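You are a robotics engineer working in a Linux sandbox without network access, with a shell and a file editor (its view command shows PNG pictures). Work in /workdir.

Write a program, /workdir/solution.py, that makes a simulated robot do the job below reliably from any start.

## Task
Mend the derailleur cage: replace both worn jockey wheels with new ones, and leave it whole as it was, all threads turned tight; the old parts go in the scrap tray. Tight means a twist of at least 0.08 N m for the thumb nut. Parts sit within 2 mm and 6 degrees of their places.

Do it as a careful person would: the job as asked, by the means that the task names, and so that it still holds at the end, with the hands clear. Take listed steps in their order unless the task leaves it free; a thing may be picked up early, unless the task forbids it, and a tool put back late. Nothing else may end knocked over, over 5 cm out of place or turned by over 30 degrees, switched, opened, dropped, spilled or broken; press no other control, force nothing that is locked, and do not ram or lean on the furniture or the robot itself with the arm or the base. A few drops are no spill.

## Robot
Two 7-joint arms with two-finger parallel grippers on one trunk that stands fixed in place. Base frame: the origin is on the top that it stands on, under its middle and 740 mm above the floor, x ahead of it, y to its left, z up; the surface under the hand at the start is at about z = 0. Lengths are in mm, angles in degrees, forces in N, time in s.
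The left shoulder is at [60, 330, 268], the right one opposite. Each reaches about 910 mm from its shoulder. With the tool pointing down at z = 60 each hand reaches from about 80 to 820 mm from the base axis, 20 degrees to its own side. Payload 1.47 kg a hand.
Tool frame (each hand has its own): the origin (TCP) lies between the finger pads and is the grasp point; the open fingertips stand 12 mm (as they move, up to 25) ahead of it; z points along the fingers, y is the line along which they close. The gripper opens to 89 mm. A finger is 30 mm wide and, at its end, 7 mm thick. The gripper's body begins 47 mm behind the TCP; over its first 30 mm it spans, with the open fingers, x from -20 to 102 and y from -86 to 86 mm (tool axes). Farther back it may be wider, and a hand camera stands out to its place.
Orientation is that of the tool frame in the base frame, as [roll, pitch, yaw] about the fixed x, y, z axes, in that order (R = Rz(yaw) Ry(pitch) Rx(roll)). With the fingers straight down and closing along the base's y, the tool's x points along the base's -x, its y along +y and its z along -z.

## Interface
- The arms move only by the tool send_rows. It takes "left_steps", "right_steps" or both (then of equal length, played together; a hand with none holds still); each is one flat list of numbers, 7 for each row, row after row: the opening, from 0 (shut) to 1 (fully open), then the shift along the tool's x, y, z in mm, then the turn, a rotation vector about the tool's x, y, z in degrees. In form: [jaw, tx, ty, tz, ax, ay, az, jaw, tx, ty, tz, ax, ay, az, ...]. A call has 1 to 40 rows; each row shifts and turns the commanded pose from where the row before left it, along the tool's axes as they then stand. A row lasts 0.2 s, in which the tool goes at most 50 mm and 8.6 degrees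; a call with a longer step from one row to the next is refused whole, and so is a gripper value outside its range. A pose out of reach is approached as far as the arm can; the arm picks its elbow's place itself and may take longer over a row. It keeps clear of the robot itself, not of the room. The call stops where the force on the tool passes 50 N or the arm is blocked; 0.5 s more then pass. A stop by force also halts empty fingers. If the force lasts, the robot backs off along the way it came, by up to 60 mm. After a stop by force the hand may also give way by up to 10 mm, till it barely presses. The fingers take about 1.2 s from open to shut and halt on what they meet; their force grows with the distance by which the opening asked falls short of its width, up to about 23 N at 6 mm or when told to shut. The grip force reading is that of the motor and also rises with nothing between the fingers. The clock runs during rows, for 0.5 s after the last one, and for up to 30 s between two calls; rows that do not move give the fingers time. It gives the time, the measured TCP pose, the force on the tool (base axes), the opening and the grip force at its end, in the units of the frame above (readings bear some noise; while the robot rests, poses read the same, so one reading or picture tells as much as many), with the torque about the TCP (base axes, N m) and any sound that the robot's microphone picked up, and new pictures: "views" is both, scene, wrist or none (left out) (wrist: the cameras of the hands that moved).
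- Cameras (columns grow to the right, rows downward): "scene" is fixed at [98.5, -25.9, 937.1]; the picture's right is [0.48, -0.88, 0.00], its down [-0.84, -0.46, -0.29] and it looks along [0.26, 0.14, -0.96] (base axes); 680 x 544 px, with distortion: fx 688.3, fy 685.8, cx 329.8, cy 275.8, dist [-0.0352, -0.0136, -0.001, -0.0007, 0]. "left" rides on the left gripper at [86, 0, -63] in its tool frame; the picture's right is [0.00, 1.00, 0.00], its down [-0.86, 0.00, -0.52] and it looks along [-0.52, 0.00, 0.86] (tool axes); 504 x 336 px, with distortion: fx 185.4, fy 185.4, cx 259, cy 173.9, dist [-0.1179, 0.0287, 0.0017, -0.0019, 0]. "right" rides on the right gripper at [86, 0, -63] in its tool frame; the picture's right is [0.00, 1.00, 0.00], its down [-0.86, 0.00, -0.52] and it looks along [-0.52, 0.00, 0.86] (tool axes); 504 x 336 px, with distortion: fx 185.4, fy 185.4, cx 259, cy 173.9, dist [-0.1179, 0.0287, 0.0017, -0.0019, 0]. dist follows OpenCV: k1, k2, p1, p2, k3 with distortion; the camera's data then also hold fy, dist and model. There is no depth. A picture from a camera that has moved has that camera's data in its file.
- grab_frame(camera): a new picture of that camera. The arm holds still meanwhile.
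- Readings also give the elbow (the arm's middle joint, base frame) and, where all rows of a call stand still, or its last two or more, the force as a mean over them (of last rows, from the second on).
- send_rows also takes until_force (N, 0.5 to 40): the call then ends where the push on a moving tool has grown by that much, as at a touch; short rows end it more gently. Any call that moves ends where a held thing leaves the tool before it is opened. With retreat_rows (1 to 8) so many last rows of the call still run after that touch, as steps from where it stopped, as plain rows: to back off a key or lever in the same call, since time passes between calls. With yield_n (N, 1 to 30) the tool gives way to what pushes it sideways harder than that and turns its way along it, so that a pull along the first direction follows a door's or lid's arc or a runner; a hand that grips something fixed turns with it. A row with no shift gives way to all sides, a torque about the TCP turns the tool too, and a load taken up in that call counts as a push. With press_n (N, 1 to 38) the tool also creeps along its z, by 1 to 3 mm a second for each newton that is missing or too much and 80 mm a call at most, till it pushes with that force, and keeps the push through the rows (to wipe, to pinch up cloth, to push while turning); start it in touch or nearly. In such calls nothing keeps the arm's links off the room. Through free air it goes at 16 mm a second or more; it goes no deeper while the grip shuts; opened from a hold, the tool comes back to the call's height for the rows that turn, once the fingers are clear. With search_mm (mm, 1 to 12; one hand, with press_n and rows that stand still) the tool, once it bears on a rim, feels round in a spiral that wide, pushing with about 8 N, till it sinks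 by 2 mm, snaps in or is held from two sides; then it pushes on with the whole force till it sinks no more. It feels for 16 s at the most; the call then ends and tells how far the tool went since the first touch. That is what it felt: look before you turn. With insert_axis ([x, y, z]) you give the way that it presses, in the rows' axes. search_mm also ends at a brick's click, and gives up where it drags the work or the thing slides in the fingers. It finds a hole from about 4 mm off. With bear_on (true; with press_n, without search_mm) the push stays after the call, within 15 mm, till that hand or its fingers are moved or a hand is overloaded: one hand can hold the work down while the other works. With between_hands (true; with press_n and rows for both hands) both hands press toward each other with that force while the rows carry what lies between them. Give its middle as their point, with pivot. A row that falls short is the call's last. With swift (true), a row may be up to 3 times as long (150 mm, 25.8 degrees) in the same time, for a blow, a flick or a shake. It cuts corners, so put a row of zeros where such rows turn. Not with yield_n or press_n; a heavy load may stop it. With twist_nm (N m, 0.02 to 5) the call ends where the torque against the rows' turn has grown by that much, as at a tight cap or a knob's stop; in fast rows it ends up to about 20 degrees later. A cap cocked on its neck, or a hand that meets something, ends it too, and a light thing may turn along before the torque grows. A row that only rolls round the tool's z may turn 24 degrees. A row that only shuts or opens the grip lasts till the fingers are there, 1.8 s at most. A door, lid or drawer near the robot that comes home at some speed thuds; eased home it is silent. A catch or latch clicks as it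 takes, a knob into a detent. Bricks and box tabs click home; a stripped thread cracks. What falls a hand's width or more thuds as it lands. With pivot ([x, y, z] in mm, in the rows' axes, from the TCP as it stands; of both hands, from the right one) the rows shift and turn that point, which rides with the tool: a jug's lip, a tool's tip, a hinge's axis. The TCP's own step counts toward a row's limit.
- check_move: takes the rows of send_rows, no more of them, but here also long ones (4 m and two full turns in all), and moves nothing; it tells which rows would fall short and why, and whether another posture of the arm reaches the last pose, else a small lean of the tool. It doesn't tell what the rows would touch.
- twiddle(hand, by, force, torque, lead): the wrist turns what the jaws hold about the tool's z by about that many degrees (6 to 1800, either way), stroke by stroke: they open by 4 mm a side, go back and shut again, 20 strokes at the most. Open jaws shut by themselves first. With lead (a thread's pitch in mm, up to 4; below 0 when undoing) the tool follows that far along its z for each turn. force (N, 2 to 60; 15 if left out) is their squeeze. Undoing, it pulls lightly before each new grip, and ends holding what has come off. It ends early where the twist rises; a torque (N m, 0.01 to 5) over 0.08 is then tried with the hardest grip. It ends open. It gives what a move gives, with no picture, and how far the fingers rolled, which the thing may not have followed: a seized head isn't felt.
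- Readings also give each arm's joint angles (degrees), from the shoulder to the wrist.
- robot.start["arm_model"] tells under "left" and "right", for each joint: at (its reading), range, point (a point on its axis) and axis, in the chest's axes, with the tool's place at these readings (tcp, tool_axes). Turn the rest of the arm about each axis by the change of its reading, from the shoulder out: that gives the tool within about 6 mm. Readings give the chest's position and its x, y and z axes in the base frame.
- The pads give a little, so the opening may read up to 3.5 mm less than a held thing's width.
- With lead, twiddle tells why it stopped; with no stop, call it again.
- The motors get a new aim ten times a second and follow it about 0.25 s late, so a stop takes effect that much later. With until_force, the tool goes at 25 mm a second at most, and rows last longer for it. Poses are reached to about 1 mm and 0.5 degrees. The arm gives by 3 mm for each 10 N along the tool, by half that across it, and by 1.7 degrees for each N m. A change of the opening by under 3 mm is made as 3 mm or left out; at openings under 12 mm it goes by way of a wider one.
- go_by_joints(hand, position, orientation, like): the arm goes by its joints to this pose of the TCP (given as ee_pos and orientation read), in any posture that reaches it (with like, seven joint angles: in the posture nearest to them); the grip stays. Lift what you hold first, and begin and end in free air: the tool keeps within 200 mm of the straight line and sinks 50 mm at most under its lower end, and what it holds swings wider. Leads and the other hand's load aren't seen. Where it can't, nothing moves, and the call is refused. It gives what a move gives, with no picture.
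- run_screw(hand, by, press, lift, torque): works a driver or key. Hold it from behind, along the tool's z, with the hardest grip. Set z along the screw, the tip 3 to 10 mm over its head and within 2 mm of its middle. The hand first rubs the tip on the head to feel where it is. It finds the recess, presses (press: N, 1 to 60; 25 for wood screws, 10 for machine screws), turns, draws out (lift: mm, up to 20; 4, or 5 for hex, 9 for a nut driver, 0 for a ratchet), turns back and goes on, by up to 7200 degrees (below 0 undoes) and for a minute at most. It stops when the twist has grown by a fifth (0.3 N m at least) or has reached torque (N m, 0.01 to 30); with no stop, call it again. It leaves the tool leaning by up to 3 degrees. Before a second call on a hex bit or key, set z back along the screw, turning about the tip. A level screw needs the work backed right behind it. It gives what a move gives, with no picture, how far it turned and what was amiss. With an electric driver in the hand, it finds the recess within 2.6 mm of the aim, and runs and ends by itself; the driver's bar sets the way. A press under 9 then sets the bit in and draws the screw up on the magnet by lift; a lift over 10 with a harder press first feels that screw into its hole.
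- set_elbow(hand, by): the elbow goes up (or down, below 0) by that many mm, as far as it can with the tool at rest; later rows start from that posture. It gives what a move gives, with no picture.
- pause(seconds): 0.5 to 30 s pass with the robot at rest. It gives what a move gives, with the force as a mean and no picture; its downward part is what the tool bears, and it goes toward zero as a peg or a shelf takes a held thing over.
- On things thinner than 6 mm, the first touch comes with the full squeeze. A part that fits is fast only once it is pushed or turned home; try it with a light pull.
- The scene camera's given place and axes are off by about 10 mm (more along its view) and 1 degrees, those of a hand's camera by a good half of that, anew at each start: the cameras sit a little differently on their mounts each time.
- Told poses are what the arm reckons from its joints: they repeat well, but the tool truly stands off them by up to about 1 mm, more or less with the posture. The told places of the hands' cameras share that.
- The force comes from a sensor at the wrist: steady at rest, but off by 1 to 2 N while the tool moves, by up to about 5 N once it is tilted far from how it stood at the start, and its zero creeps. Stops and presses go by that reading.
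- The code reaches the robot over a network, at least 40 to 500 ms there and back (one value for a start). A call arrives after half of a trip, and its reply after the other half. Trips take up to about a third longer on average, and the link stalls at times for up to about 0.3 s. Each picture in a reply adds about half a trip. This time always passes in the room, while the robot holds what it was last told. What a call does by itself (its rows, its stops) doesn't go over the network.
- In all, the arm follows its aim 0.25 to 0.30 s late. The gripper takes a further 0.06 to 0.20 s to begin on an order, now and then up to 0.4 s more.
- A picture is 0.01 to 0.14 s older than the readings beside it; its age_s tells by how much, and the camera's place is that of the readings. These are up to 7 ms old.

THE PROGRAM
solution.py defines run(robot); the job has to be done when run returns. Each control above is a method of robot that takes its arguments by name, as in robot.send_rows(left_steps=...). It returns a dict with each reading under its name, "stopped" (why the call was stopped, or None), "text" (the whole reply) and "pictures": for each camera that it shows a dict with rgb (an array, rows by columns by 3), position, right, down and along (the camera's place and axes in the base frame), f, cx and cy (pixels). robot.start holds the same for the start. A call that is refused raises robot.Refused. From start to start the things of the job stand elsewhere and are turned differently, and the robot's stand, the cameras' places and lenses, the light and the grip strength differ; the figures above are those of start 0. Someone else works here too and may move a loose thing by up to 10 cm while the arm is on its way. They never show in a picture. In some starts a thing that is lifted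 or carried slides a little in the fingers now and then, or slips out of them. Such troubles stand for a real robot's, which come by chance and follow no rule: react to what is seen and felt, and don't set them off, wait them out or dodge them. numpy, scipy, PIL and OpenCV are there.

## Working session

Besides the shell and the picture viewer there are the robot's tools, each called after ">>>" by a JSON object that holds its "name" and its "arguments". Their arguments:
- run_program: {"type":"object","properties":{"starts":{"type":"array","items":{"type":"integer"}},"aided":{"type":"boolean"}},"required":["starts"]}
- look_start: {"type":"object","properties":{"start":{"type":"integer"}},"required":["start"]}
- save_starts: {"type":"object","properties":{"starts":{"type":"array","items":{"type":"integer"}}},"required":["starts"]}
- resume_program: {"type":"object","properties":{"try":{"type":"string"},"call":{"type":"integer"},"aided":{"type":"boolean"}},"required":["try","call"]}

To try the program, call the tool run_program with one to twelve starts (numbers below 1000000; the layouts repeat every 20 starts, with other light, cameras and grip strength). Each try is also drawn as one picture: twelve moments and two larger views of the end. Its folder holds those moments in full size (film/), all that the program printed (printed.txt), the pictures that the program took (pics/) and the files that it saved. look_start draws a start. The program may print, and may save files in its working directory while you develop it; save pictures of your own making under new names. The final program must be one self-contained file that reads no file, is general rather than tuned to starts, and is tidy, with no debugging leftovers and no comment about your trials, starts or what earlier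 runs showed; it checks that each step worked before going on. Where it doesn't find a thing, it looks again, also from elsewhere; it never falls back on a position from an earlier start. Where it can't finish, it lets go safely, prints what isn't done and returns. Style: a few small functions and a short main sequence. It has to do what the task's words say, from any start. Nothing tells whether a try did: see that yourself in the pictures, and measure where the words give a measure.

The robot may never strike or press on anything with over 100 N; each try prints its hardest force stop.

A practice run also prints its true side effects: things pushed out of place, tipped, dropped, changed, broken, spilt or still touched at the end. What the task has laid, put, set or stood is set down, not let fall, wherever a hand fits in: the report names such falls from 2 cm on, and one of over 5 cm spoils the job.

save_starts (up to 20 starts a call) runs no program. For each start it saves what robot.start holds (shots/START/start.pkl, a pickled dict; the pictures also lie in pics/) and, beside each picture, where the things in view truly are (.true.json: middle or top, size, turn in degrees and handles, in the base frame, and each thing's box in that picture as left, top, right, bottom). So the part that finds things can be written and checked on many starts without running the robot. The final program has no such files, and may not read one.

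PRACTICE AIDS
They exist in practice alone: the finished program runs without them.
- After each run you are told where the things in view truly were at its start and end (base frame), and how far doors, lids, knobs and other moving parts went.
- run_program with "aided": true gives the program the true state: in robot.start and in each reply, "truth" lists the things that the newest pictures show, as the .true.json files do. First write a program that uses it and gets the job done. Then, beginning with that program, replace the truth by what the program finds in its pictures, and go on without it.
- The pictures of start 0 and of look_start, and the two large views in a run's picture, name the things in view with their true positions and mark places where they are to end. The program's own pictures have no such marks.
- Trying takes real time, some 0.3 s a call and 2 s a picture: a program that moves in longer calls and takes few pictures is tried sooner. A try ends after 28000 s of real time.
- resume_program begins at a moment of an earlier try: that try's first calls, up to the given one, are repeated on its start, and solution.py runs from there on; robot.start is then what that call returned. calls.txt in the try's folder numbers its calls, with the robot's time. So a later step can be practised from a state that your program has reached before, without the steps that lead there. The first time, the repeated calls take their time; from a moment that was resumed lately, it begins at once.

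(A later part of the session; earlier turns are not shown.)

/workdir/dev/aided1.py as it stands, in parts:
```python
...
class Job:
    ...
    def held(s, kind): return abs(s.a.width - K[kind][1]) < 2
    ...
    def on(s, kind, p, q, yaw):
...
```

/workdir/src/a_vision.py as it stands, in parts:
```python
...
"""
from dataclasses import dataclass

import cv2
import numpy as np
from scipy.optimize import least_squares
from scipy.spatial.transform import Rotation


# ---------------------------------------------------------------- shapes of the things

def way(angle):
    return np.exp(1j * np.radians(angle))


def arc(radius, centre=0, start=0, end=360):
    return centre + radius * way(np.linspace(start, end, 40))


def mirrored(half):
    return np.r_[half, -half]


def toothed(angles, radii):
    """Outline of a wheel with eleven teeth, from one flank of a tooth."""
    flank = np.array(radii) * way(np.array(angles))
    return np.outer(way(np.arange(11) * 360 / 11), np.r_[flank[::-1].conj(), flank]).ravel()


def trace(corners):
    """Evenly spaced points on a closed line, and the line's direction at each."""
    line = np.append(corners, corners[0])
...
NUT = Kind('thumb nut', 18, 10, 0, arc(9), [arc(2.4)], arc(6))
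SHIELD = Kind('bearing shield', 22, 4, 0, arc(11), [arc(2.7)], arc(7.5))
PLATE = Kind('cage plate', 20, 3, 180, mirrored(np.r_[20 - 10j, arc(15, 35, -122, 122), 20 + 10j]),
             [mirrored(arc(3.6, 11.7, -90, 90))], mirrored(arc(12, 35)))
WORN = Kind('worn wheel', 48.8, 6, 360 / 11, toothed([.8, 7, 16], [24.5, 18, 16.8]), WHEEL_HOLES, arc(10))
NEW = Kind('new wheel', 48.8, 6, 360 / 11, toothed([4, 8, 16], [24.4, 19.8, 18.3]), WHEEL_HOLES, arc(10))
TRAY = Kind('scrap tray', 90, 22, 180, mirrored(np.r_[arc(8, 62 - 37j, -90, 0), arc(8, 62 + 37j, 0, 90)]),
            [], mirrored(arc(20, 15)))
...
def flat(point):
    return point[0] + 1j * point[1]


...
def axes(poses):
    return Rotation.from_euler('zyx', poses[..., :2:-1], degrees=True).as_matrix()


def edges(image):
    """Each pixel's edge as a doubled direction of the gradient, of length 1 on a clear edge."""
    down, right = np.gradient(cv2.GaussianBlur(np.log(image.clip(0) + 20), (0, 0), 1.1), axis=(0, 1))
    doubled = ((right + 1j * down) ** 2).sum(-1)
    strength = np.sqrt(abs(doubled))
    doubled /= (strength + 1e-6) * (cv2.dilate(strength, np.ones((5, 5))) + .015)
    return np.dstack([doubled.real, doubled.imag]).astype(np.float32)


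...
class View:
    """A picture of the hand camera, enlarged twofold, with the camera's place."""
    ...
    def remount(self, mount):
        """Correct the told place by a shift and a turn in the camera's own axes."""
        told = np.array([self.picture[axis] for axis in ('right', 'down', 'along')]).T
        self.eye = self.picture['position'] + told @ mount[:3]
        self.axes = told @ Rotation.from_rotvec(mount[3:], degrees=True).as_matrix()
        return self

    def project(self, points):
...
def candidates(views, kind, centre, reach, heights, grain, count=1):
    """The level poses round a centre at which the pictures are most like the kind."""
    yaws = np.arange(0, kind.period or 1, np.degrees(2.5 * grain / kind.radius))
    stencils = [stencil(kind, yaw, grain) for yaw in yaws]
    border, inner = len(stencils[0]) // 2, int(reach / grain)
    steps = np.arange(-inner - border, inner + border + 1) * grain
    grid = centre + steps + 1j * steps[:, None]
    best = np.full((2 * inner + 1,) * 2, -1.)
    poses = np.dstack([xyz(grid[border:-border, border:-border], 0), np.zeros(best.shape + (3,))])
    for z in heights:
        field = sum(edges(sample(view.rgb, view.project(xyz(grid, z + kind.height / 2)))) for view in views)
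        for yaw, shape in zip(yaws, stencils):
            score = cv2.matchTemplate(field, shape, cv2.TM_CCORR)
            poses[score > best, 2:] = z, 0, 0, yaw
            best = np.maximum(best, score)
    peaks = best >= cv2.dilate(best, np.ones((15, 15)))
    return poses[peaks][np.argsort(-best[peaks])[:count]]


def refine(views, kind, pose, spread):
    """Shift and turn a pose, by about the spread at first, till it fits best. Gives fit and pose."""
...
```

View /tmp/m.png

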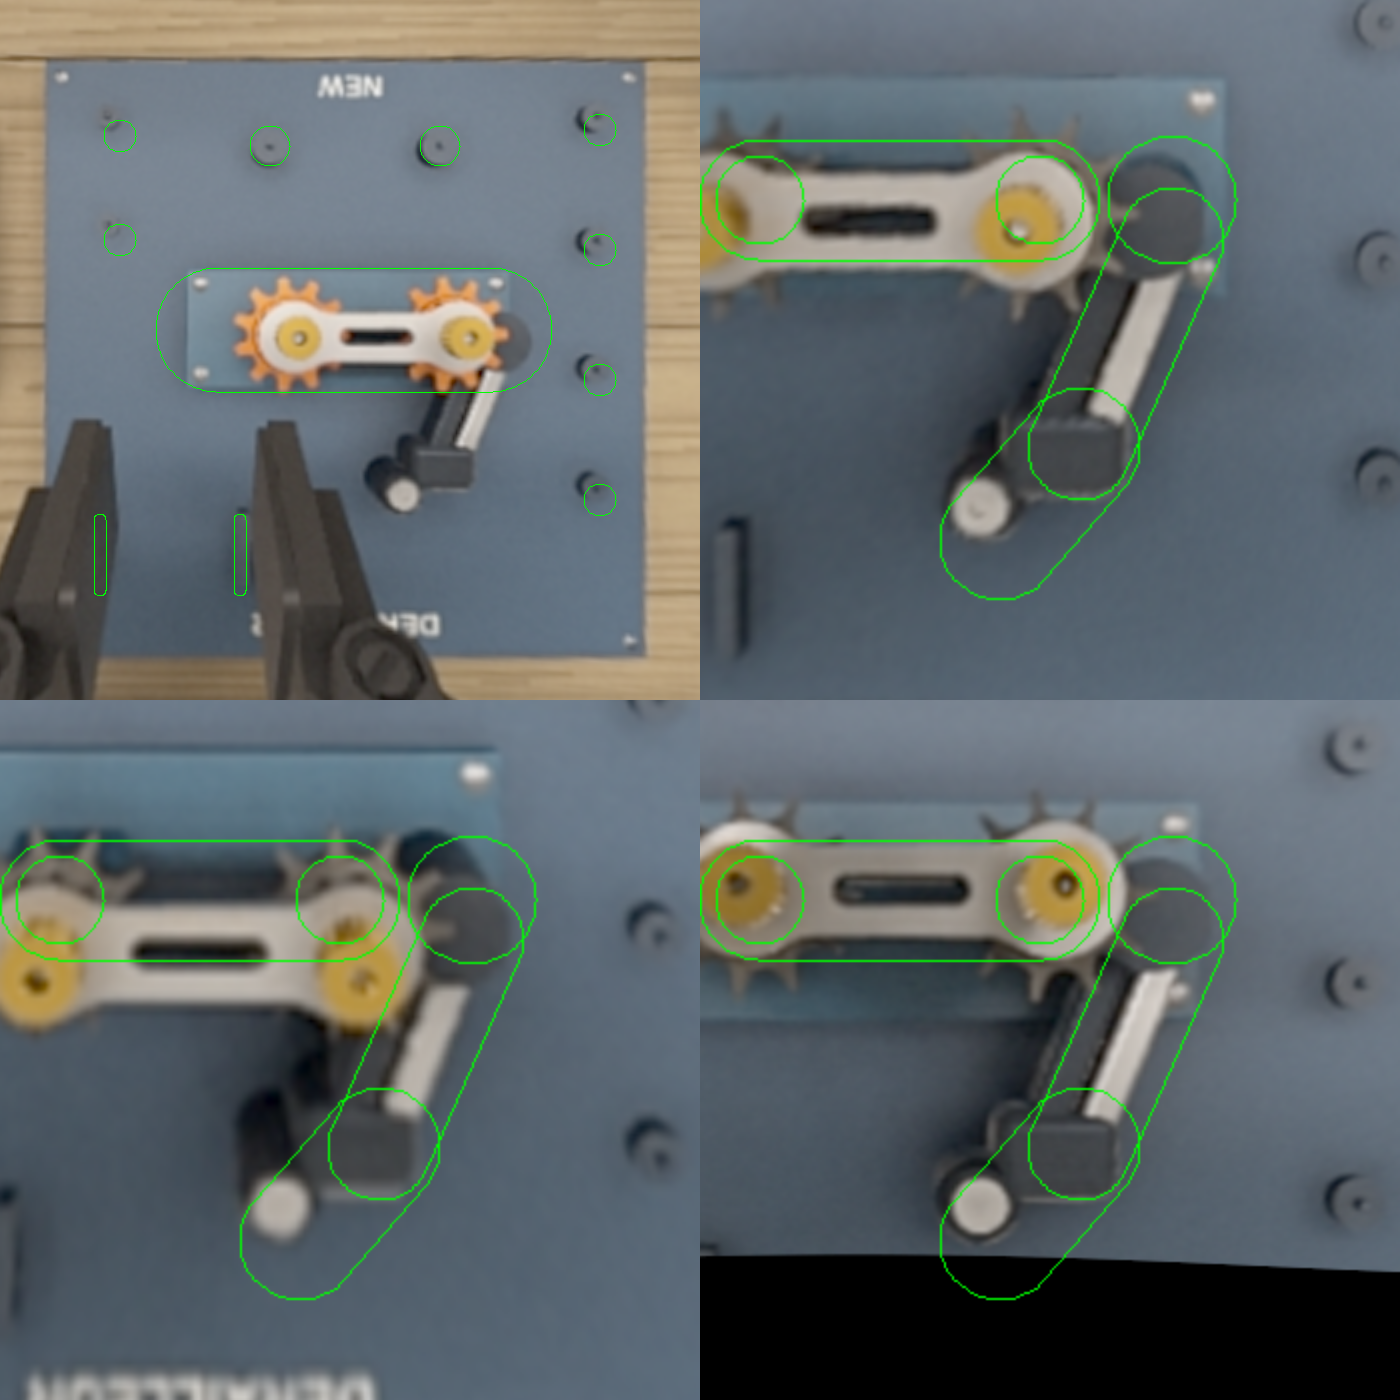

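```bash
cd /workdir; python - <<'EOF'
s=open('src/a_vision.py').read()
old=s[s.index("    down, right = np.gradient"):s.index("    return np.dstack([doubled.real")]
new='''    down, right = np.gradient(cv2.GaussianBlur(image, (0, 0), 1.1), axis=(0, 1))
    doubled = ((right + 1j * down) ** 2).sum(-1)
    strength = np.sqrt(abs(doubled))
    faint = .015 * (cv2.blur(image, (9, 9)).mean(-1) + 20)
    doubled /= (strength + 1e-6) * (cv2.dilate(strength, np.ones((5, 5))) + faint)
'''
open('src/a_vision.py','w').write(s.replace(old,new))
EOF
cat > src/b_job.py <<'EOF'


def calibrate(views, parts):
    """Find how the camera sits on its mount, and the parts' places, from views all round them."""
    def misses(values):
        places = np.c_[values[6:].reshape(-1, 2), [part.pose[2] for part in parts]]
        miss = np.array([view.remount(values[:6]).project(places[k]) - pixel for view, k, pixel in seen])
        return np.r_[miss.real, miss.imag]

    values = np.r_[np.zeros(6), np.ravel([part.pose[:2] for part in parts])]
    for reach in (22, 4):
        seen = []
        for view, (k, part) in product(views, enumerate(parts)):
            view.remount(values[:6])
            guess = candidates([view], part.kind, flat(part.pose), reach, [part.pose[2]], .7)[0]
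            fit, pose = refine([view], part.kind, guess, [1, 1, 0, 0, 0, 2])
            if fit > CLEAR_FIT:
                seen.append((view, k, view.project(pose[:3])))
        if len(seen) < 12:
            return None
        result = least_squares(misses, values, loss='cauchy')
        values = result.x
        for part, place in zip(parts, values[6:].reshape(-1, 2)):
            part.pose[:2] = place
    return values[:6] if np.median(abs(result.fun)) < 1 else None


# ---------------------------------------------------------------- the hand

class Stuck(Exception):
    """The job cannot go on."""


def tool_axes(pose):
    return axes(pose) * [-1, 1, -1]


def fingertips(opening):
    """How far the fingertips stand ahead of the TCP."""
    return np.interp(opening, [0, 24, 48, 56, 70, 89], [25.4, 25.6, 23.5, 22.3, 19.2, 12.7])


def level(point, z, yaw=0):
    return np.array([np.real(point), np.imag(point), z, 0, 0, yaw], float)


class Hand:
    """One arm. Its poses are zero in angle with the fingers down and the camera on the robot's side."""

    def __init__(self, robot, side):
        self.robot, self.side, self.aim = robot, side, np.zeros(6)
        self.read(robot.start)
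        self.aim, self.opening = self.pose.copy(), 89

    def read(self, reply):
        told = Rotation.from_euler('xyz', reply[f'{self.side}_orientation'], degrees=True).as_matrix()
        yaw, pitch, roll = Rotation.from_matrix(told * [-1, 1, -1]).as_euler('zyx', degrees=True)
        self.pose = np.r_[reply[f'{self.side}_ee_pos'], roll, pitch, (yaw + 250) % 360 - 250]
        self.width, self.joints = reply[f'{self.side}_width'], reply[f'{self.side}_joint angles']
        miss = self.pose - self.aim
        self.aim = self.aim + np.where(abs(miss) > 1, miss, miss / 4)
        return reply

    def follow(self, poses, step=40, **options):
        """Move through the poses. Tells whether the hand got to the last one unhindered."""
        path = [self.aim]
        for pose in poses:
            change = pose - path[-1]
            count = int(max(np.linalg.norm(change[:3]) / step, np.linalg.norm(change[3:]) / 8)) + 1
            path += list(np.linspace(path[-1], pose, count + 1)[1:])
        for first in range(0, len(path) - 1, 40):
            rows = []
            for here, self.aim in zip(path[first:first + 40], path[first + 1:]):
                turn = Rotation.from_matrix(tool_axes(here).T @ tool_axes(self.aim))
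                rows += [self.opening / 89, *(self.aim - here)[:3] @ tool_axes(here), *turn.as_rotvec(degrees=True)]
            if self.read(self.robot.send_rows(**{f'{self.side}_steps': list(map(float, rows))}, **options))['stopped']:
                return False
        return abs(self.pose - path[-1]).max() < 4

    def to_height(self, z, **options):
        return self.follow([np.r_[self.aim[:2], z, self.aim[3:]]], **options)

    def lower(self, z, gently=10):
        """Go down to z, the last stretch slowly. Tells whether the tool met something first."""
        if self.aim[2] > z + gently + 3 and not self.to_height(z + gently, step=5, until_force=5):
            return True
        return not self.to_height(z, step=1.5, until_force=3)

    def jaws(self, opening):
        self.opening = opening
        self.follow([self.aim] * 3)

    def twiddle(self, by, force, **options):
        reply = self.robot.twiddle(hand=self.side, by=by, force=force, lead=PITCH * np.sign(by), **options)
        self.read(reply)
        self.aim = self.pose.copy()
        self.opening = 0 if reply[f'{self.side}_finger_force'] > 5 else self.width
        return reply['text']

    def tidy_posture(self):
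        """Swing the elbow back out if it has crept toward the trunk."""
        if abs(self.joints[2]) > 12:
            self.to_height(max(self.aim[2], 150))
            self.follow([level(flat(self.aim), self.aim[2])])
            with suppress(self.robot.Refused):
                self.read(self.robot.go_by_joints(hand=self.side, position=self.aim[:3].tolist(),
                                                  orientation=[180, 0, 180], like=POSTURE))

    def travel(self, pose, opening):
        """Go to a pose with empty fingers, above everything on the board."""
        for _ in range(2):
            if self.aim[2] < HOVER - 5:
                self.to_height(HOVER)
            self.opening = opening
            if self.follow([pose]):
                return
            self.tidy_posture()
        raise Stuck('the hand cannot get where it has to go')


# ---------------------------------------------------------------- the bench

@dataclass(eq=False)
class Part:
    kind: Kind
    pose: np.ndarray
    home: np.ndarray = None
    bad_yaws: tuple = ()

    @property
    def tilt(self):
        return np.hypot(*self.pose[3:5])

    def obstacles(self):
        middle, heading, top = flat(self.pose), way(self.pose[5]), self.pose[2] + self.kind.height / 2
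        if self.kind is TRAY:
            corners = middle + heading * mirrored(np.array([67 - 42j, 67 + 42j]))
            return [(a, b, 3, top) for a, b in zip(corners, np.roll(corners, 1))]
        if self.kind is PLATE:
            a, b = middle + heading * STUDS * 1j
            return [(a, b, 10, top), (a, a, 15, top), (b, b, 15, top)]
        return [(middle, middle, self.kind.radius, top + self.kind.radius * np.sin(np.radians(self.tilt)))]


class Bench:
    """Where everything is. Board points count from the cage's middle, with the new wheels toward -x."""

    def __init__(self, origin, heading):
        self.origin, self.heading, self.parts = origin, heading, []
        self.grip_yaw = (np.angle(heading, deg=True) + 90) % 180 - 180

    def at(self, point):
        return self.origin + self.heading * point

    def on_board(self, point):
        return (point - self.origin) / self.heading

    def gaps(self, points, but):
        """The gap from each point to each obstacle other than one part, and the obstacles' tops."""
        fixed = [(self.at(a), self.at(b), radius, top) for a, b, radius, top in FIXTURES]
        loose = [obstacle for part in self.parts if part is not but for obstacle in part.obstacles()]
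        a, b, radius, top = np.array(fixed + loose).T
        off, span = points[..., None] - a, b - a + 1e-6
        return abs(off - span * (off / span).real.clip(0, 1)) - radius.real, top.real

    def best_yaw(self, part, pose, tips):
        """The hand's yaw with the most room for the fingers, their tips at a height, round a part at a pose."""
        if part.kind is PLATE:
            yaws = np.array([pose[5] % 180 - 180])
        elif np.hypot(*pose[3:5]) > LEVEL:
            yaws = (np.angle(flat(axes(pose)[:, 2]), deg=True) + np.arange(-30, 31, 10)) % 180 - 180
        else:
            yaws = (self.grip_yaw + np.arange(0, 180, 7.5)) % 180 - 180
        usual = yaws[3] if len(yaws) == 7 else self.grip_yaw
        thick, above = np.repeat(FINGER, 5, 0).T
        finger = np.tile(np.linspace(-15, 15, 5), len(FINGER)) + 1j * (part.kind.width / 2 + PLAY / 2 + thick)
        gaps, tops = self.gaps(flat(pose) + np.outer(way(yaws), mirrored(finger)), part)
        room = np.where(tops > tips + np.tile(above, 2)[:, None], gaps, 99).min((1, 2))
        failed = sum(abs((way(yaws) / way(yaw)).imag) < .4 for yaw in part.bad_yaws)
        return yaws[np.argmax(room.clip(max=5) - abs((way(yaws) / way(usual)).imag) - 6 * failed)]

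    def free_spots(self, part):
        """Places to lay a part aside, as poses, the best first."""
        kind = part.kind
        if kind is PLATE:
            yield level(self.at(PLATE_REST), 12 + kind.height / 2, self.grip_yaw)
        grid = (np.arange(-105, 80, 5) + 1j * np.arange(-125, 126, 5)[:, None]).ravel()
        gaps, tops = self.gaps(self.at(grid), part)
        room = np.minimum((gaps - tops / 4).min(-1), abs(grid - PLATE_REST) - 45)
        worth = room.clip(max=kind.radius + 18) - abs(self.at(grid) - flat(part.pose)) / 50
        for _ in range(3):
            spot = grid[worth.argmax()]
            worth[abs(grid - spot) < 50] = -np.inf
            yield level(self.at(spot), BOARD_TOP + kind.height / 2, self.grip_yaw)


# ---------------------------------------------------------------- the work

class Mechanic:
    def __init__(self, robot):
        self.robot, self.hand, self.mount = robot, Hand(robot, 'right'), np.zeros(6)
        self.held, self.hang = None, 0

    def view_from(self, pose):
        self.hand.travel(pose, 89)
        return View(self.robot.grab_frame(camera='right')['pictures']['right'], self.mount)

    def look(self, point, z):
        """Two views down on a point from side by side, with the hand kept away from the leaflet."""
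        ahead = 75 - z / 5
        yaw = 0 if self.bench.on_board(point + ahead).real < 170 else -180
        return [self.view_from(level(point + way(yaw) * (ahead + side * (20 + z / 6)), z, yaw)) for side in (-1j, 1j)]

    def survey(self):
        """Find the cage, the new wheels and the tray, and fit the camera's mount on them."""
        for spot in SURVEY_SPOTS:
            view = self.view_from(level(spot, 270) + [0, 0, 0, 0, 25, 0])
            middle = flat(view.eye) - 30
            plate = max(candidates([view], PLATE, middle, 230, [52.5], 1.2, 6), key=lambda pose: cage_fit(view, pose))
            if cage_fit(view, plate) < CLEAR_FIT:
                continue
            nuts = [Part(NUT, level(flat(plate) + way(plate[5] - 90) * stud, 59)) for stud in STUDS]
            self.new = [Part(NEW, pose) for pose in candidates([view], NEW, flat(plate), 170, [15], 1, 2)]
            self.tray = Part(TRAY, candidates([view], TRAY, flat(plate), 330, [11], 2.5)[0])
            wheels = np.mean([flat(wheel.pose) for wheel in self.new])
            middle = (flat(plate) + wheels) / 2
            views = [self.view_from(level(middle + way(yaw) * ahead, z, yaw)) for yaw, z, ahead in CALIBRATION]
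            mount = calibrate(views, [Part(PLATE, plate), *nuts, *self.new])
            if mount is not None:
                self.mount = mount
                return self.take_stock(*[flat(nut.pose) for nut in nuts], wheels)
        raise Stuck('the cage was not found')

    def take_stock(self, stud, other_stud, wheels):
        heading = 1j * (stud - other_stud) / abs(stud - other_stud)
        self.bench = Bench((stud + other_stud) / 2, heading * np.sign(((stud - wheels) / heading).real))

        def pair(kind, z):
            return [Part(kind, level(point, z), level(point, z)) for point in self.bench.at(STUDS)]

        self.nuts, self.shields, self.worn = pair(NUT, 59), pair(SHIELD, 49), pair(WORN, 44)
        home = level(self.bench.origin, 52.5, self.bench.grip_yaw)
        self.plate = Part(PLATE, home.copy(), home)
        self.new.sort(key=lambda wheel: self.bench.on_board(flat(wheel.pose)).imag)
        for new, worn in zip(self.new, self.worn):
            new.home = worn.home
        self.bench.parts = [self.plate, self.tray, *self.nuts, *self.shields, *self.worn, *self.new, *pair(SHIELD, 39)]

    def is_other(self, part, pose):
        return any(other is not part and other.kind is part.kind and abs(flat(other.pose - pose)) < 6
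                   and abs(other.pose[2] - pose[2]) < .6 * part.kind.height for other in self.bench.parts)

    def measure(self, part, guess):
        """Look closely round a guess. Gives the part's pose, or None if it is not there."""
        kind = part.kind
        views = self.look(flat(guess), max(HOVER, 2 * kind.radius))
        grain = max(.5, kind.radius / 70)
        best_fit, best = CLEAR_FIT, None
        for rough in candidates(views, kind, flat(guess), 15, guess[2] + np.arange(-9, 10, 3), grain, 2):
            for tilt in (0, 10):
                fit, pose = refine(views, kind, rough, [1, 1, 2, tilt, tilt, 2])
                fit -= .006 * tilt
                if fit > best_fit and not self.is_other(part, pose):
                    best_fit, best = fit, pose
        return best

    def guesses(self, part):
        """Where a part may be: where it was last, then what looks like it in ever wider views."""
        yield part.pose
        for offset in (0, -130j, 130j, -100, 60):
            point = flat(part.pose) + self.bench.heading * offset
            views = self.look(point, 190 + part.kind.radius)
            poses = candidates(views, part.kind, point, 120, np.arange(5, 68, 5), max(.8, part.kind.radius / 40), 6)
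            yield from [pose for pose in poses if not self.is_other(part, pose)][:3]

    def locate(self, part):
        for guess in self.guesses(part):
            pose = self.measure(part, guess)
            if pose is not None:
                part.pose = pose
                return
        raise Stuck(f'a {part.kind.name} was not found')

    def holds(self):
        """Tell whether a part is still in the fingers; if it is gone, it is sought under the hand."""
        if self.held:
            self.held.pose[:2] = self.hand.pose[:2]
            if abs(self.hand.width - self.held.kind.width) > 3:
                self.held = None
        return self.held is not None

    def straddle(self, part):
        """Put the open fingers down on both sides of a part. Tells whether they got there."""
        kind, hand = part.kind, self.hand
        bottom = part.pose[2] - kind.height / 2
        on_stud = kind is NUT and self.over_stud(part)
        tips = bottom + 2 if on_stud else bottom - 3
        yaw = self.bench.best_yaw(part, part.pose, max(tips, bottom - 2))
        hand.travel(level(flat(part.pose), HOVER + 5, yaw), kind.width + PLAY)
        if hand.lower(tips + fingertips(hand.opening), gently=kind.height + 6):
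            touched = hand.pose[2] - fingertips(hand.opening)
            if touched > part.pose[2] + 1:
                part.bad_yaws += (yaw,)
                return False
            if touched > bottom - 1.5:
                bottom = touched
            hand.to_height(touched + fingertips(kind.width) + (2 if kind is NUT else 0))
        self.hang = hand.pose[2] - bottom
        return True

    def pick(self, part):
        """Grip a part, and turn it off its stud if it is a nut. Tells whether it is held."""
        if not self.straddle(part):
            return False
        self.held = part
        if part.kind is NUT and self.over_stud(part):
            for _ in range(6):
                if 'come off' in self.hand.twiddle(-1800, 30):
                    break
            self.hand.opening = 0 if self.hand.width < 21 else self.hand.width
        else:
            self.hand.jaws(0)
        return self.holds()

    def carry(self, point, yaw):
        """Take the held part over a point, as low as the things on the way allow. Tells whether it arrived."""
        hand = self.hand
        line = np.linspace(flat(hand.aim), point, int(abs(point - flat(hand.aim)) / 20) + 2)
        gaps, tops = self.bench.gaps(line, self.held)
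        heights = np.where((gaps < self.held.kind.radius + 35) & (tops < 80), tops, 0).max(-1).clip(22) + 36
        hand.to_height(max(heights[0], hand.aim[2]), step=15)
        if not self.holds():
            return False
        yaws = np.linspace(hand.aim[5], yaw, len(line))
        arrived = hand.follow([level(*pose) for pose in zip(line, heights, yaws)][1:], step=25)
        return self.holds() and arrived

    def release(self, pose):
        self.held.pose, self.held.bad_yaws = pose.copy(), ()
        self.hand.jaws(self.hand.width + 5)
        self.held = None
        self.hand.to_height(HOVER)

    def lay(self, pose, yaw):
        """Set the held part down at a pose. Tells whether it got there."""
        part = self.held
        floor = pose[2] - part.kind.height / 2
        if not self.carry(flat(pose), yaw):
            return False
        self.hand.lower(floor + self.hang - 5, gently=14)
        if not self.holds() or self.hand.pose[2] > floor + self.hang + 12 + part.tilt / 3:
            return False
        self.release(pose)
        return True

    def lay_aside(self, part):
        for pose in self.bench.free_spots(part):
            if not self.holds() or self.lay(pose, self.bench.best_yaw(part, pose, pose[2] - part.kind.height / 2)):
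                return True
        raise Stuck(f'there is no free place for a {part.kind.name}')

    def lay_in_tray(self, part):
        ends = flat(self.tray.pose) + way(self.tray.pose[5]) * np.array([-30, 30])
        other = next(wheel for wheel in self.worn if wheel is not part)
        end = ends[abs(ends - flat(other.pose)).argmax()]
        yaw = min(self.tray.pose[5] % 180 + np.array([0, -180]), key=lambda yaw: abs(yaw + 65))
        return self.lay(level(end, 6), yaw)

    def seat(self, part):
        """Slip the held part over its stud, feeling for it if need be. Tells whether it went on."""
        hand, nut = self.hand, part.kind is NUT
        bottom = THREAD_START if nut else part.home[2] - part.kind.height / 2
        seated = bottom + self.hang
        if not self.carry(flat(part.home), self.bench.best_yaw(part, part.home, bottom - 2)):
            return False
        hand.lower(seated - 5, gently=STUD_TOP + 8 - bottom)
        for search in (3, 6):
            if self.holds() and hand.pose[2] > seated + (.8 if nut else 3):
                hand.follow([hand.aim] * 2, press_n=5, search_mm=search)
        if not self.holds() or hand.pose[2] > seated + (1.5 if nut else 3):
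            return False
        if nut:
            hand.twiddle(360, 20)
        self.release(part.home + [0, 0, 4 * nut, 0, 0, 0])
        return True

    def over_stud(self, part):
        return abs(self.bench.at(STUDS) - flat(part.pose)).min() < 2.5 and part.pose[2] > 40

    def is_aside(self, part):
        return part.pose[2] < 20 and part.tilt < LEVEL and abs(flat(part.pose) - self.bench.origin) > 50

    def is_scrapped(self, part):
        self.locate(self.tray)
        inside = flat(part.pose - self.tray.pose) / way(self.tray.pose[5])
        return abs(inside.real) < 50 and abs(inside.imag) < 25 and part.pose[2] < 18

    def is_home(self, part):
        off = part.pose - part.home
        turned = part.kind is PLATE and abs(way(off[5]).imag) > .07
        high = 7 if part.kind is NUT else 2.5
        return abs(flat(off)) < 2 and -2.5 < off[2] < high and part.tilt < LEVEL and not turned

    def bring(self, part, is_there, put):
        """Pick and put a part until it is seen to be there. What sits badly in the fingers is laid aside first."""
        for _ in range(TRIES):
            self.hand.tidy_posture()
            self.locate(part)
            if is_there(part):
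                return
            if self.pick(part) and not (part.tilt < LEVEL and put(part)):
                self.lay_aside(part)
        raise Stuck(f'a {part.kind.name} could not be put in place')

    def take_off(self, part):
        self.bring(part, self.is_aside, self.lay_aside)

    def scrap(self, wheel):
        self.bring(wheel, self.is_scrapped, self.lay_in_tray)

    def put_on(self, part):
        self.bring(part, self.is_home, self.seat)

    def screw_on(self, nut):
        for _ in range(3):
            self.put_on(nut)
            if self.straddle(nut) and any('torque' in self.hand.twiddle(1800, 20, torque=TIGHT) for _ in range(5)):
                self.hand.jaws(NUT.width + PLAY)
                self.locate(nut)
                if self.is_home(nut) and nut.pose[2] < nut.home[2] + 2.5:
                    return
        raise Stuck('a thumb nut would not turn tight')

    def withdraw(self):
        """Set down whatever is held and take the hand clear."""
        if self.holds():
            self.hand.lower(fingertips(self.hand.width))
            self.release(self.held.pose)
        self.hand.to_height(max(self.hand.aim[2], 200))


def cage_fit(view, plate):
    """How much a pose of the plate looks like the cage, with a nut on each end."""
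    fit, plate = refine([view], PLATE, plate, [1, 1, 5, 0, 0, 2])
    ends = [level(flat(plate) + way(plate[5] - 90) * stud, plate[2] + 6.5) for stud in STUDS]
    return (fit + np.mean([refine([view], NUT, end, [1, 1, 0, 0, 0, 0])[0] for end in ends])) / 2


def park_left_arm(robot):
    left = Hand(robot, 'left')
    left.follow([np.r_[left.aim[:2], max(left.aim[2], 340), left.aim[3:]], level(280 + 500j, 380)])


def run(robot):
    job = Mechanic(robot)
    steps = [
        ('find the parts', lambda: [park_left_arm(robot), job.survey()]),
        ('open the cage', lambda: [job.take_off(part) for part in [*job.nuts, job.plate, *job.shields]]),
        ('scrap the worn wheels', lambda: [job.scrap(wheel) for wheel in job.worn]),
        ('fit the new wheels', lambda: [job.put_on(wheel) for wheel in job.new]),
        ('close the cage', lambda: [job.put_on(part) for part in [*job.shields, job.plate]]),
        ('tighten the nuts', lambda: [job.screw_on(nut) for nut in job.nuts]),
    ]
    try:
        while steps:
            steps[0][1]()
            steps.pop(0)
        print('The cage is mended.')
    except (Stuck, robot.Refused) as trouble:
        print(f'Stopped: {trouble}. Not done:', ', '.join(name for name, _ in steps))
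    job.withdraw()
EOF
python - <<'EOF'
s=open('/workdir/src/a_vision.py').read()
s=s.replace('''from dataclasses import dataclass

import cv2''','''from contextlib import suppress
from dataclasses import dataclass
from itertools import product

import cv2''').replace('''import Rotation

''','''import Rotation

BOARD_TOP, STUD_TOP, THREAD_START = 4, 61, 59.3
PITCH, TIGHT = .8, .12                      # of the thumb nuts, mm and N m
STUDS, PLATE_REST = np.array([-35j, 35j]), 110 - 90j
FIXTURES = [                                # on the board, as bars: one end, other end, half width, top
    (-15 - 65j, -15 + 67j, 16, 9), (15 - 65j, 15 + 67j, 16, 9), (-35j, 35j, 15, 37),
    (65j, 65j, 14, 37), (12 + 60j, 62 + 43j, 15, 32), (62 + 43j, 76 + 20j, 13, 32),
    (92 - 55j, 128 - 55j, 3, 12), (92 - 125j, 128 - 125j, 3, 12),
    *[(stud, stud, 3, STUD_TOP) for stud in STUDS],
    *[(rest, rest, 9, 14) for rest in (-92 - 40j, -92 + 45j, -105 - 120j, -50 - 120j,
                                       -105 + 120j, -45 + 120j, 20 + 120j, 80 + 120j)],
    (205 - 230j, 205 + 230j, 10, 90),
]
FINGER = [(0, 0), (7, 0), (14, 14), (24, 32)]   # a finger's outer side: thickness at a height over its tip
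PLAY = 9                                    # by which the fingers open wider than a part
HOVER = 100                                 # TCP height at which the fingers clear the cage
POSTURE = [55, 15, 0, 110, 0, 60, -120]     # of the right arm, with its elbow well out
SURVEY_SPOTS = [330 + 80j, 330 - 100j, 430 + 80j, 330 + 220j]
CALIBRATION = [(0, 200, 10), (-90, 200, 10), (-180, 200, 10), (-180, 110, 35), (-90, 110, 35), (0, 110, 35)]
CLEAR_FIT = .42                             # share of a part's lines that has to show
LEVEL = 7                                   # tilt up to which a part counts as lying flat
TRIES = 9

''',1)
open('/workdir/src/a_vision.py','w').write(s)
EOF
cat > src/z_dev.py <<'EOF'


# ======================= dev wrapper (not in the final file)
import pickle, time, traceback, zlib
np.set_printoptions(precision=1, suppress=True, linewidth=200)
TRUE = {'thumb nut': 'thumb nut', 'bearing shield': 'bearing shield', 'cage plate': 'cage plate', 'worn wheel': 'worn jockey wheel', 'new wheel': 'new jockey wheel', 'scrap tray': 'scrap tray'}
class Spy:
    def __init__(s, robot):
        s.robot, s.start, s.Refused = robot, robot.start, robot.Refused
        s.f = open('moves.txt', 'w'); s.n = 0; s.pics = []; s.truth = robot.start.get('truth'); s.meas = []; s.clock = 0; s.note = []
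    def say(s, *a, loud=False):
        print(*a, file=s.f, flush=True)
        if loud: print(s.n, *a)
    def __getattr__(s, name):
        def call(**k):
            r = getattr(s.robot, name)(**k); s.n += 1
            if name == 'grab_frame':
                s.truth = r.get('truth'); s.pics.append(dict(n=s.n, pic=r['pictures']['right'], truth=s.truth)); return r
            s.clock = r['clock']
            extra = [l for l in r['text'].split('\n') if not l.startswith(('left_', 'right_', 'chest', 'clock', 'right joints', 'left joints'))]
            s.say('   ', s.n, name[:4], {a: b for a, b in k.items() if a in ('until_force', 'search_mm', 'by')} or '', np.array(r['right_ee_pos']), 'yaw %.1f' % ((r['right_orientation'][2] + 180 + 250) % 360 - 250), 'F', np.array(r['right_force']), 'w', r['right_width'], 'J3', r['right_joint angles'][2], 't', r['clock'], [e[:230] for e in extra] or '')
            return r
        return call
def nearest(truth, kind, p):
    c = [t for t in truth or [] if t['name'] == TRUE[kind.name] and 'centre' in t]
    return min(c, key=lambda t: np.linalg.norm(np.array(t['centre']) - p[:3])) if c else None
def brief(t): return t and (t['centre'], t['yaw'], t['tilt'])
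def wrap(name, after=None, before=None):
    f = getattr(Mechanic, name)
    def g(self, *a):
        if before: before(self, *a)
        r = f(self, *a)
        if after: after(self, r, *a)
        return r
    setattr(Mechanic, name, g)
def _measured(job, r, part, guess):
    s = job.robot; t = nearest(s.truth, part.kind, guess if r is None else r)
    s.meas.append(dict(i=len(s.pics) - 2, kind=part.kind.name, guess=np.array(guess), pose=r, true=t, mount=job.mount))
    odd = r is None or (t and (np.linalg.norm(r[:3] - t['centre']) > 3.5 or abs(np.hypot(*r[3:5]) - t['tilt']) > 6)) or np.linalg.norm(r[:3] - guess[:3]) > 8
    s.say('  measure', part.kind.name, 'guess', guess[:3], '->', r, 'true', brief(t), loud=bool(odd) and part.kind is not TRAY)
def _carried(job, r, point, yaw):
    s = job.robot
    if not r: s.say('  LOST/short in carry at', job.hand.pose[:3], 'w', job.hand.width, loud=True)
    elif s.truth is not None and HELD_PICS:
        s.grab_frame(camera='right'); t = nearest(s.truth, job.held.kind, job.hand.pose - [0, 0, 24, 0, 0, 0])
        if t:
            d = (np.array(t['centre']) - job.hand.pose[:3]) @ tool_axes(job.hand.pose) - [0, 0, job.hang - job.held.kind.height / 2]
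            s.pics[-1].update(held=job.held.kind.name, hand=job.hand.pose.copy(), hang=job.hang, mount=job.mount)
            s.say('  in hand', job.held.kind.name, d, 'tilt', t['tilt'], 'yaw', t['yaw'], loud=bool(np.linalg.norm(d) > 3 or t['tilt'] > 2))
HELD_PICS = True
wrap('measure', _measured); wrap('carry', _carried)
wrap('bring', before=lambda job, part, a, b: job.robot.say('BRING', part.kind.name, b.__name__))
wrap('pick', lambda job, r, part: job.robot.say('  pick', part.kind.name, r, 'hang %.1f' % job.hang, 'w', job.hand.width, loud=not r))
wrap('seat', lambda job, r, part: job.robot.say('  seat', part.kind.name, r, loud=not r))
wrap('lay', lambda job, r, pose, yaw: job.robot.say('  lay', pose[:3], r, loud=not r))
wrap('survey', lambda job, r: job.robot.say('mount', job.mount, 'origin', np.round(job.bench.origin, 1), 'yaw %.1f' % job.bench.grip_yaw, 'tray', job.tray.pose))
_run = run
def run(robot):
    s = Spy(robot); t0 = time.process_time()
    try: _run(s)
    except Exception: traceback.print_exc(limit=-3, file=__import__('sys').stdout)
    print('clock %.0f cpu %.0f calls %d' % (s.clock, time.process_time() - t0, s.n))
    pickle.dump(dict(pics=s.pics, meas=s.meas), open('log.pkl', 'wb'))
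EOF
cat > dev/build.sh <<'EOF'
cd /workdir; if [ "$1" = final ]; then cat src/a_vision.py src/b_job.py > solution.py; else cat src/a_vision.py src/b_job.py src/z_dev.py > solution.py; fi; cat src/a_vision.py src/b_job.py > dev/core.py; python -c "import solution"
EOF
bash dev/build.sh; df -h /workdir | tail -1; du -sh runs
cat > dev/t3.py <<'EOF'
import sys, pickle, time; sys.path[:0]=['dev']
from core import *
np.set_printoptions(precision=2, suppress=True, linewidth=160)
for st in (1,2,3,8):
    L=pickle.load(open(f'runs/010_start{st}/log.pkl','rb')); view=View(L[0]['pic'],np.zeros(6)); t0=time.time()
    C=candidates([view], PLATE, flat(view.eye)-30, 230, [52.5], 1.2, 6)
    print(C[0],[round(float(cage_fit(view,p)),2) for p in C])
    N=candidates([view], NEW, flat(C[0]), 170, [15], 1, 3); print(N[:,:2].ravel(),[round(float(refine([view],NEW,p,[1,1,5,0,0,2])[0]),2) for p in N])
    T=candidates([view], TRAY, flat(C[0]), 330, [11], 2.5,3); print(T[:,[0,1,5]].ravel(),[round(float(refine([view],TRAY,p,[2,2,5,0,0,2])[0]),2) for p in T],time.time()-t0)
EOF
python dev/t3.py
```

```text
/dev/vda        252G  1.8G   80G   3% /
303M	runs
[338.2   66.6   52.5    0.     0.    89.41] [0.81, 0.24, 0.27, 0.24, 0.24, 0.25]
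[245.2  25.6 245.2 112.6 346.2 105.6] [0.7, 0.71, 0.22]
[ 303.2 -163.4    0.   265.7  261.6    0.   243.2  334.1   89.3] [0.83, 0.42, 0.53] 2.924530267715454
[327.6  162.1   52.5    0.     0.    89.41] [0.76, 0.25, 0.23, 0.26, 0.24, 0.23]
[234.6 207.1 235.6 121.1 333.6 132.1] [0.66, 0.65, 0.13]
[292.6 -62.9   0.  407.6 377.1  89.3 635.1 -35.4  89.3] [0.84, 0.48, 0.44] 2.605774164199829
[281.2   61.3   52.5    0.     0.    89.41] [0.81, 0.28, 0.21, 0.24, 0.26, 0.28]
[189.2  21.3 189.2 105.3 281.2  97.3] [0.62, 0.64, 0.25]
[ 248.7 -163.7    0.   361.2 -153.7   89.3  361.2  351.3   89.3] [0.81, 0.53, 0.49] 2.786998987197876
[328.7  110.    52.5    0.     0.    89.41] [0.79, 0.26, 0.24, 0.23, 0.27, 0.23]
[236.7 154.  237.7  68.  334.7  74. ] [0.72, 0.66, 0.2]
[ 293.7 -117.5    0.   233.7  370.    89.3  441.2   32.5   89.3] [0.82, 0.51, 0.47] 3.6025094985961914
```

>>> {"name": "run_program", "arguments": {"starts": [2], "aided": true}}

```text
start 2: the program ran to its end; ended at 1446 s after 405 calls; force stops 0; side effects: none; picture: runs/012_start2/film.png
truly, at the start (base frame, mm): new jockey wheel middle [238.0, 205.0, 15.0], turned -90.0 degrees; new jockey wheel middle [238.0, 120.0, 15.0], turned -90.0 degrees; cage plate middle [330.0, 160.0, 52.0], turned -90.0 degrees; thumb nut middle [330.0, 195.0, 59.0], turned -90.0 degrees; thumb nut middle [330.0, 125.0, 59.0], turned -90.0 degrees; worn jockey wheel middle [330.0, 195.0, 44.0], turned -90.0 degrees; worn jockey wheel middle [330.0, 125.0, 44.0], turned -90.0 degrees; scrap tray top [295.0, -68.0, 3.0], turned -90.0 degrees; leaflet middle [625.0, 140.0, 133.0], turned -92.0 degrees; sixteen-tooth cog middle [168.0, 560.0, 21.0], turned -90.0 degrees; scrap tray middle [295.0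, -68.0, 11.0], turned -90.0 degrees; leaflet middle [399.0, 750.0, 133.0], turned -90.0 degrees; seventeen-tooth cog middle [235.0, 662.0, 21.0], turned -90.0 degrees; lamp lens middle [405.0, -225.0, 15.0], turned -90.0 degrees; side lens middle [310.0, -185.0, 15.0], turned -90.0 degrees
truly, at the end (base frame, mm): new jockey wheel middle [330.0, 195.0, 44.0], turned -89.0 degrees; new jockey wheel middle [330.0, 125.0, 44.0], turned -90.0 degrees; cage plate middle [330.0, 160.0, 52.0], turned -90.0 degrees; thumb nut middle [330.0, 195.0, 59.0], turned -142.0 degrees; thumb nut middle [330.0, 125.0, 59.0], turned -163.0 degrees; worn jockey wheel middle [329.0, -68.0, 7.0], turned 1.0 degrees; worn jockey wheel middle [269.0, -70.0, 7.0], turned 1.0 degrees; scrap tray top [295.0, -69.0, 3.0], turned -90.0 degrees; leaflet middle [625.0, 140.0, 133.0], turned -92.0 degrees; scrap tray middle [295.0, -69.0, 11.0], turned -90.0 degrees; sixteen-tooth cog middle [168.0, 560.0, 21.0], turned -90.0 degrees; seventeen-tooth cog middle [235.0, 662.0, 21.0], turned -90.0 degrees; leaflet middle [399.0, 750.0, 133.0], turned -90.0 degrees; twelve-tooth cog middle [58.0, 552.0, 21.0], turned -90.0 degrees; lockring middle [242.0, 750.0, 14.0], turned -90.0 degrees; thirteen-tooth cog middle [62.0, 647.0, 21.0], turned -90.0 degrees
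92   measure bearing shield guess [331.3 125.4  49. ] -> [332.1 125.9  49.   -5.7   9.3   0.8] true ([330.0, 125.0, 49.0], -90.0, 0)
115   measure bearing shield guess [331.3 195.4  49. ] -> [331.6 195.8  49.1  -6.6  10.8   2. ] true ([330.0, 195.0, 49.0], -90.0, 0)
148   in hand worn wheel [-0.1  0.6  0.3] tilt 3 yaw 0.0
272   measure bearing shield guess [331.3 195.4  49. ] -> [331.8 195.6  48.8  -1.7  12.4  -1.1] true ([330.0, 195.0, 49.0], -113.0, 0)
The cage is mended.
clock 1445 cpu 45 calls 404
```

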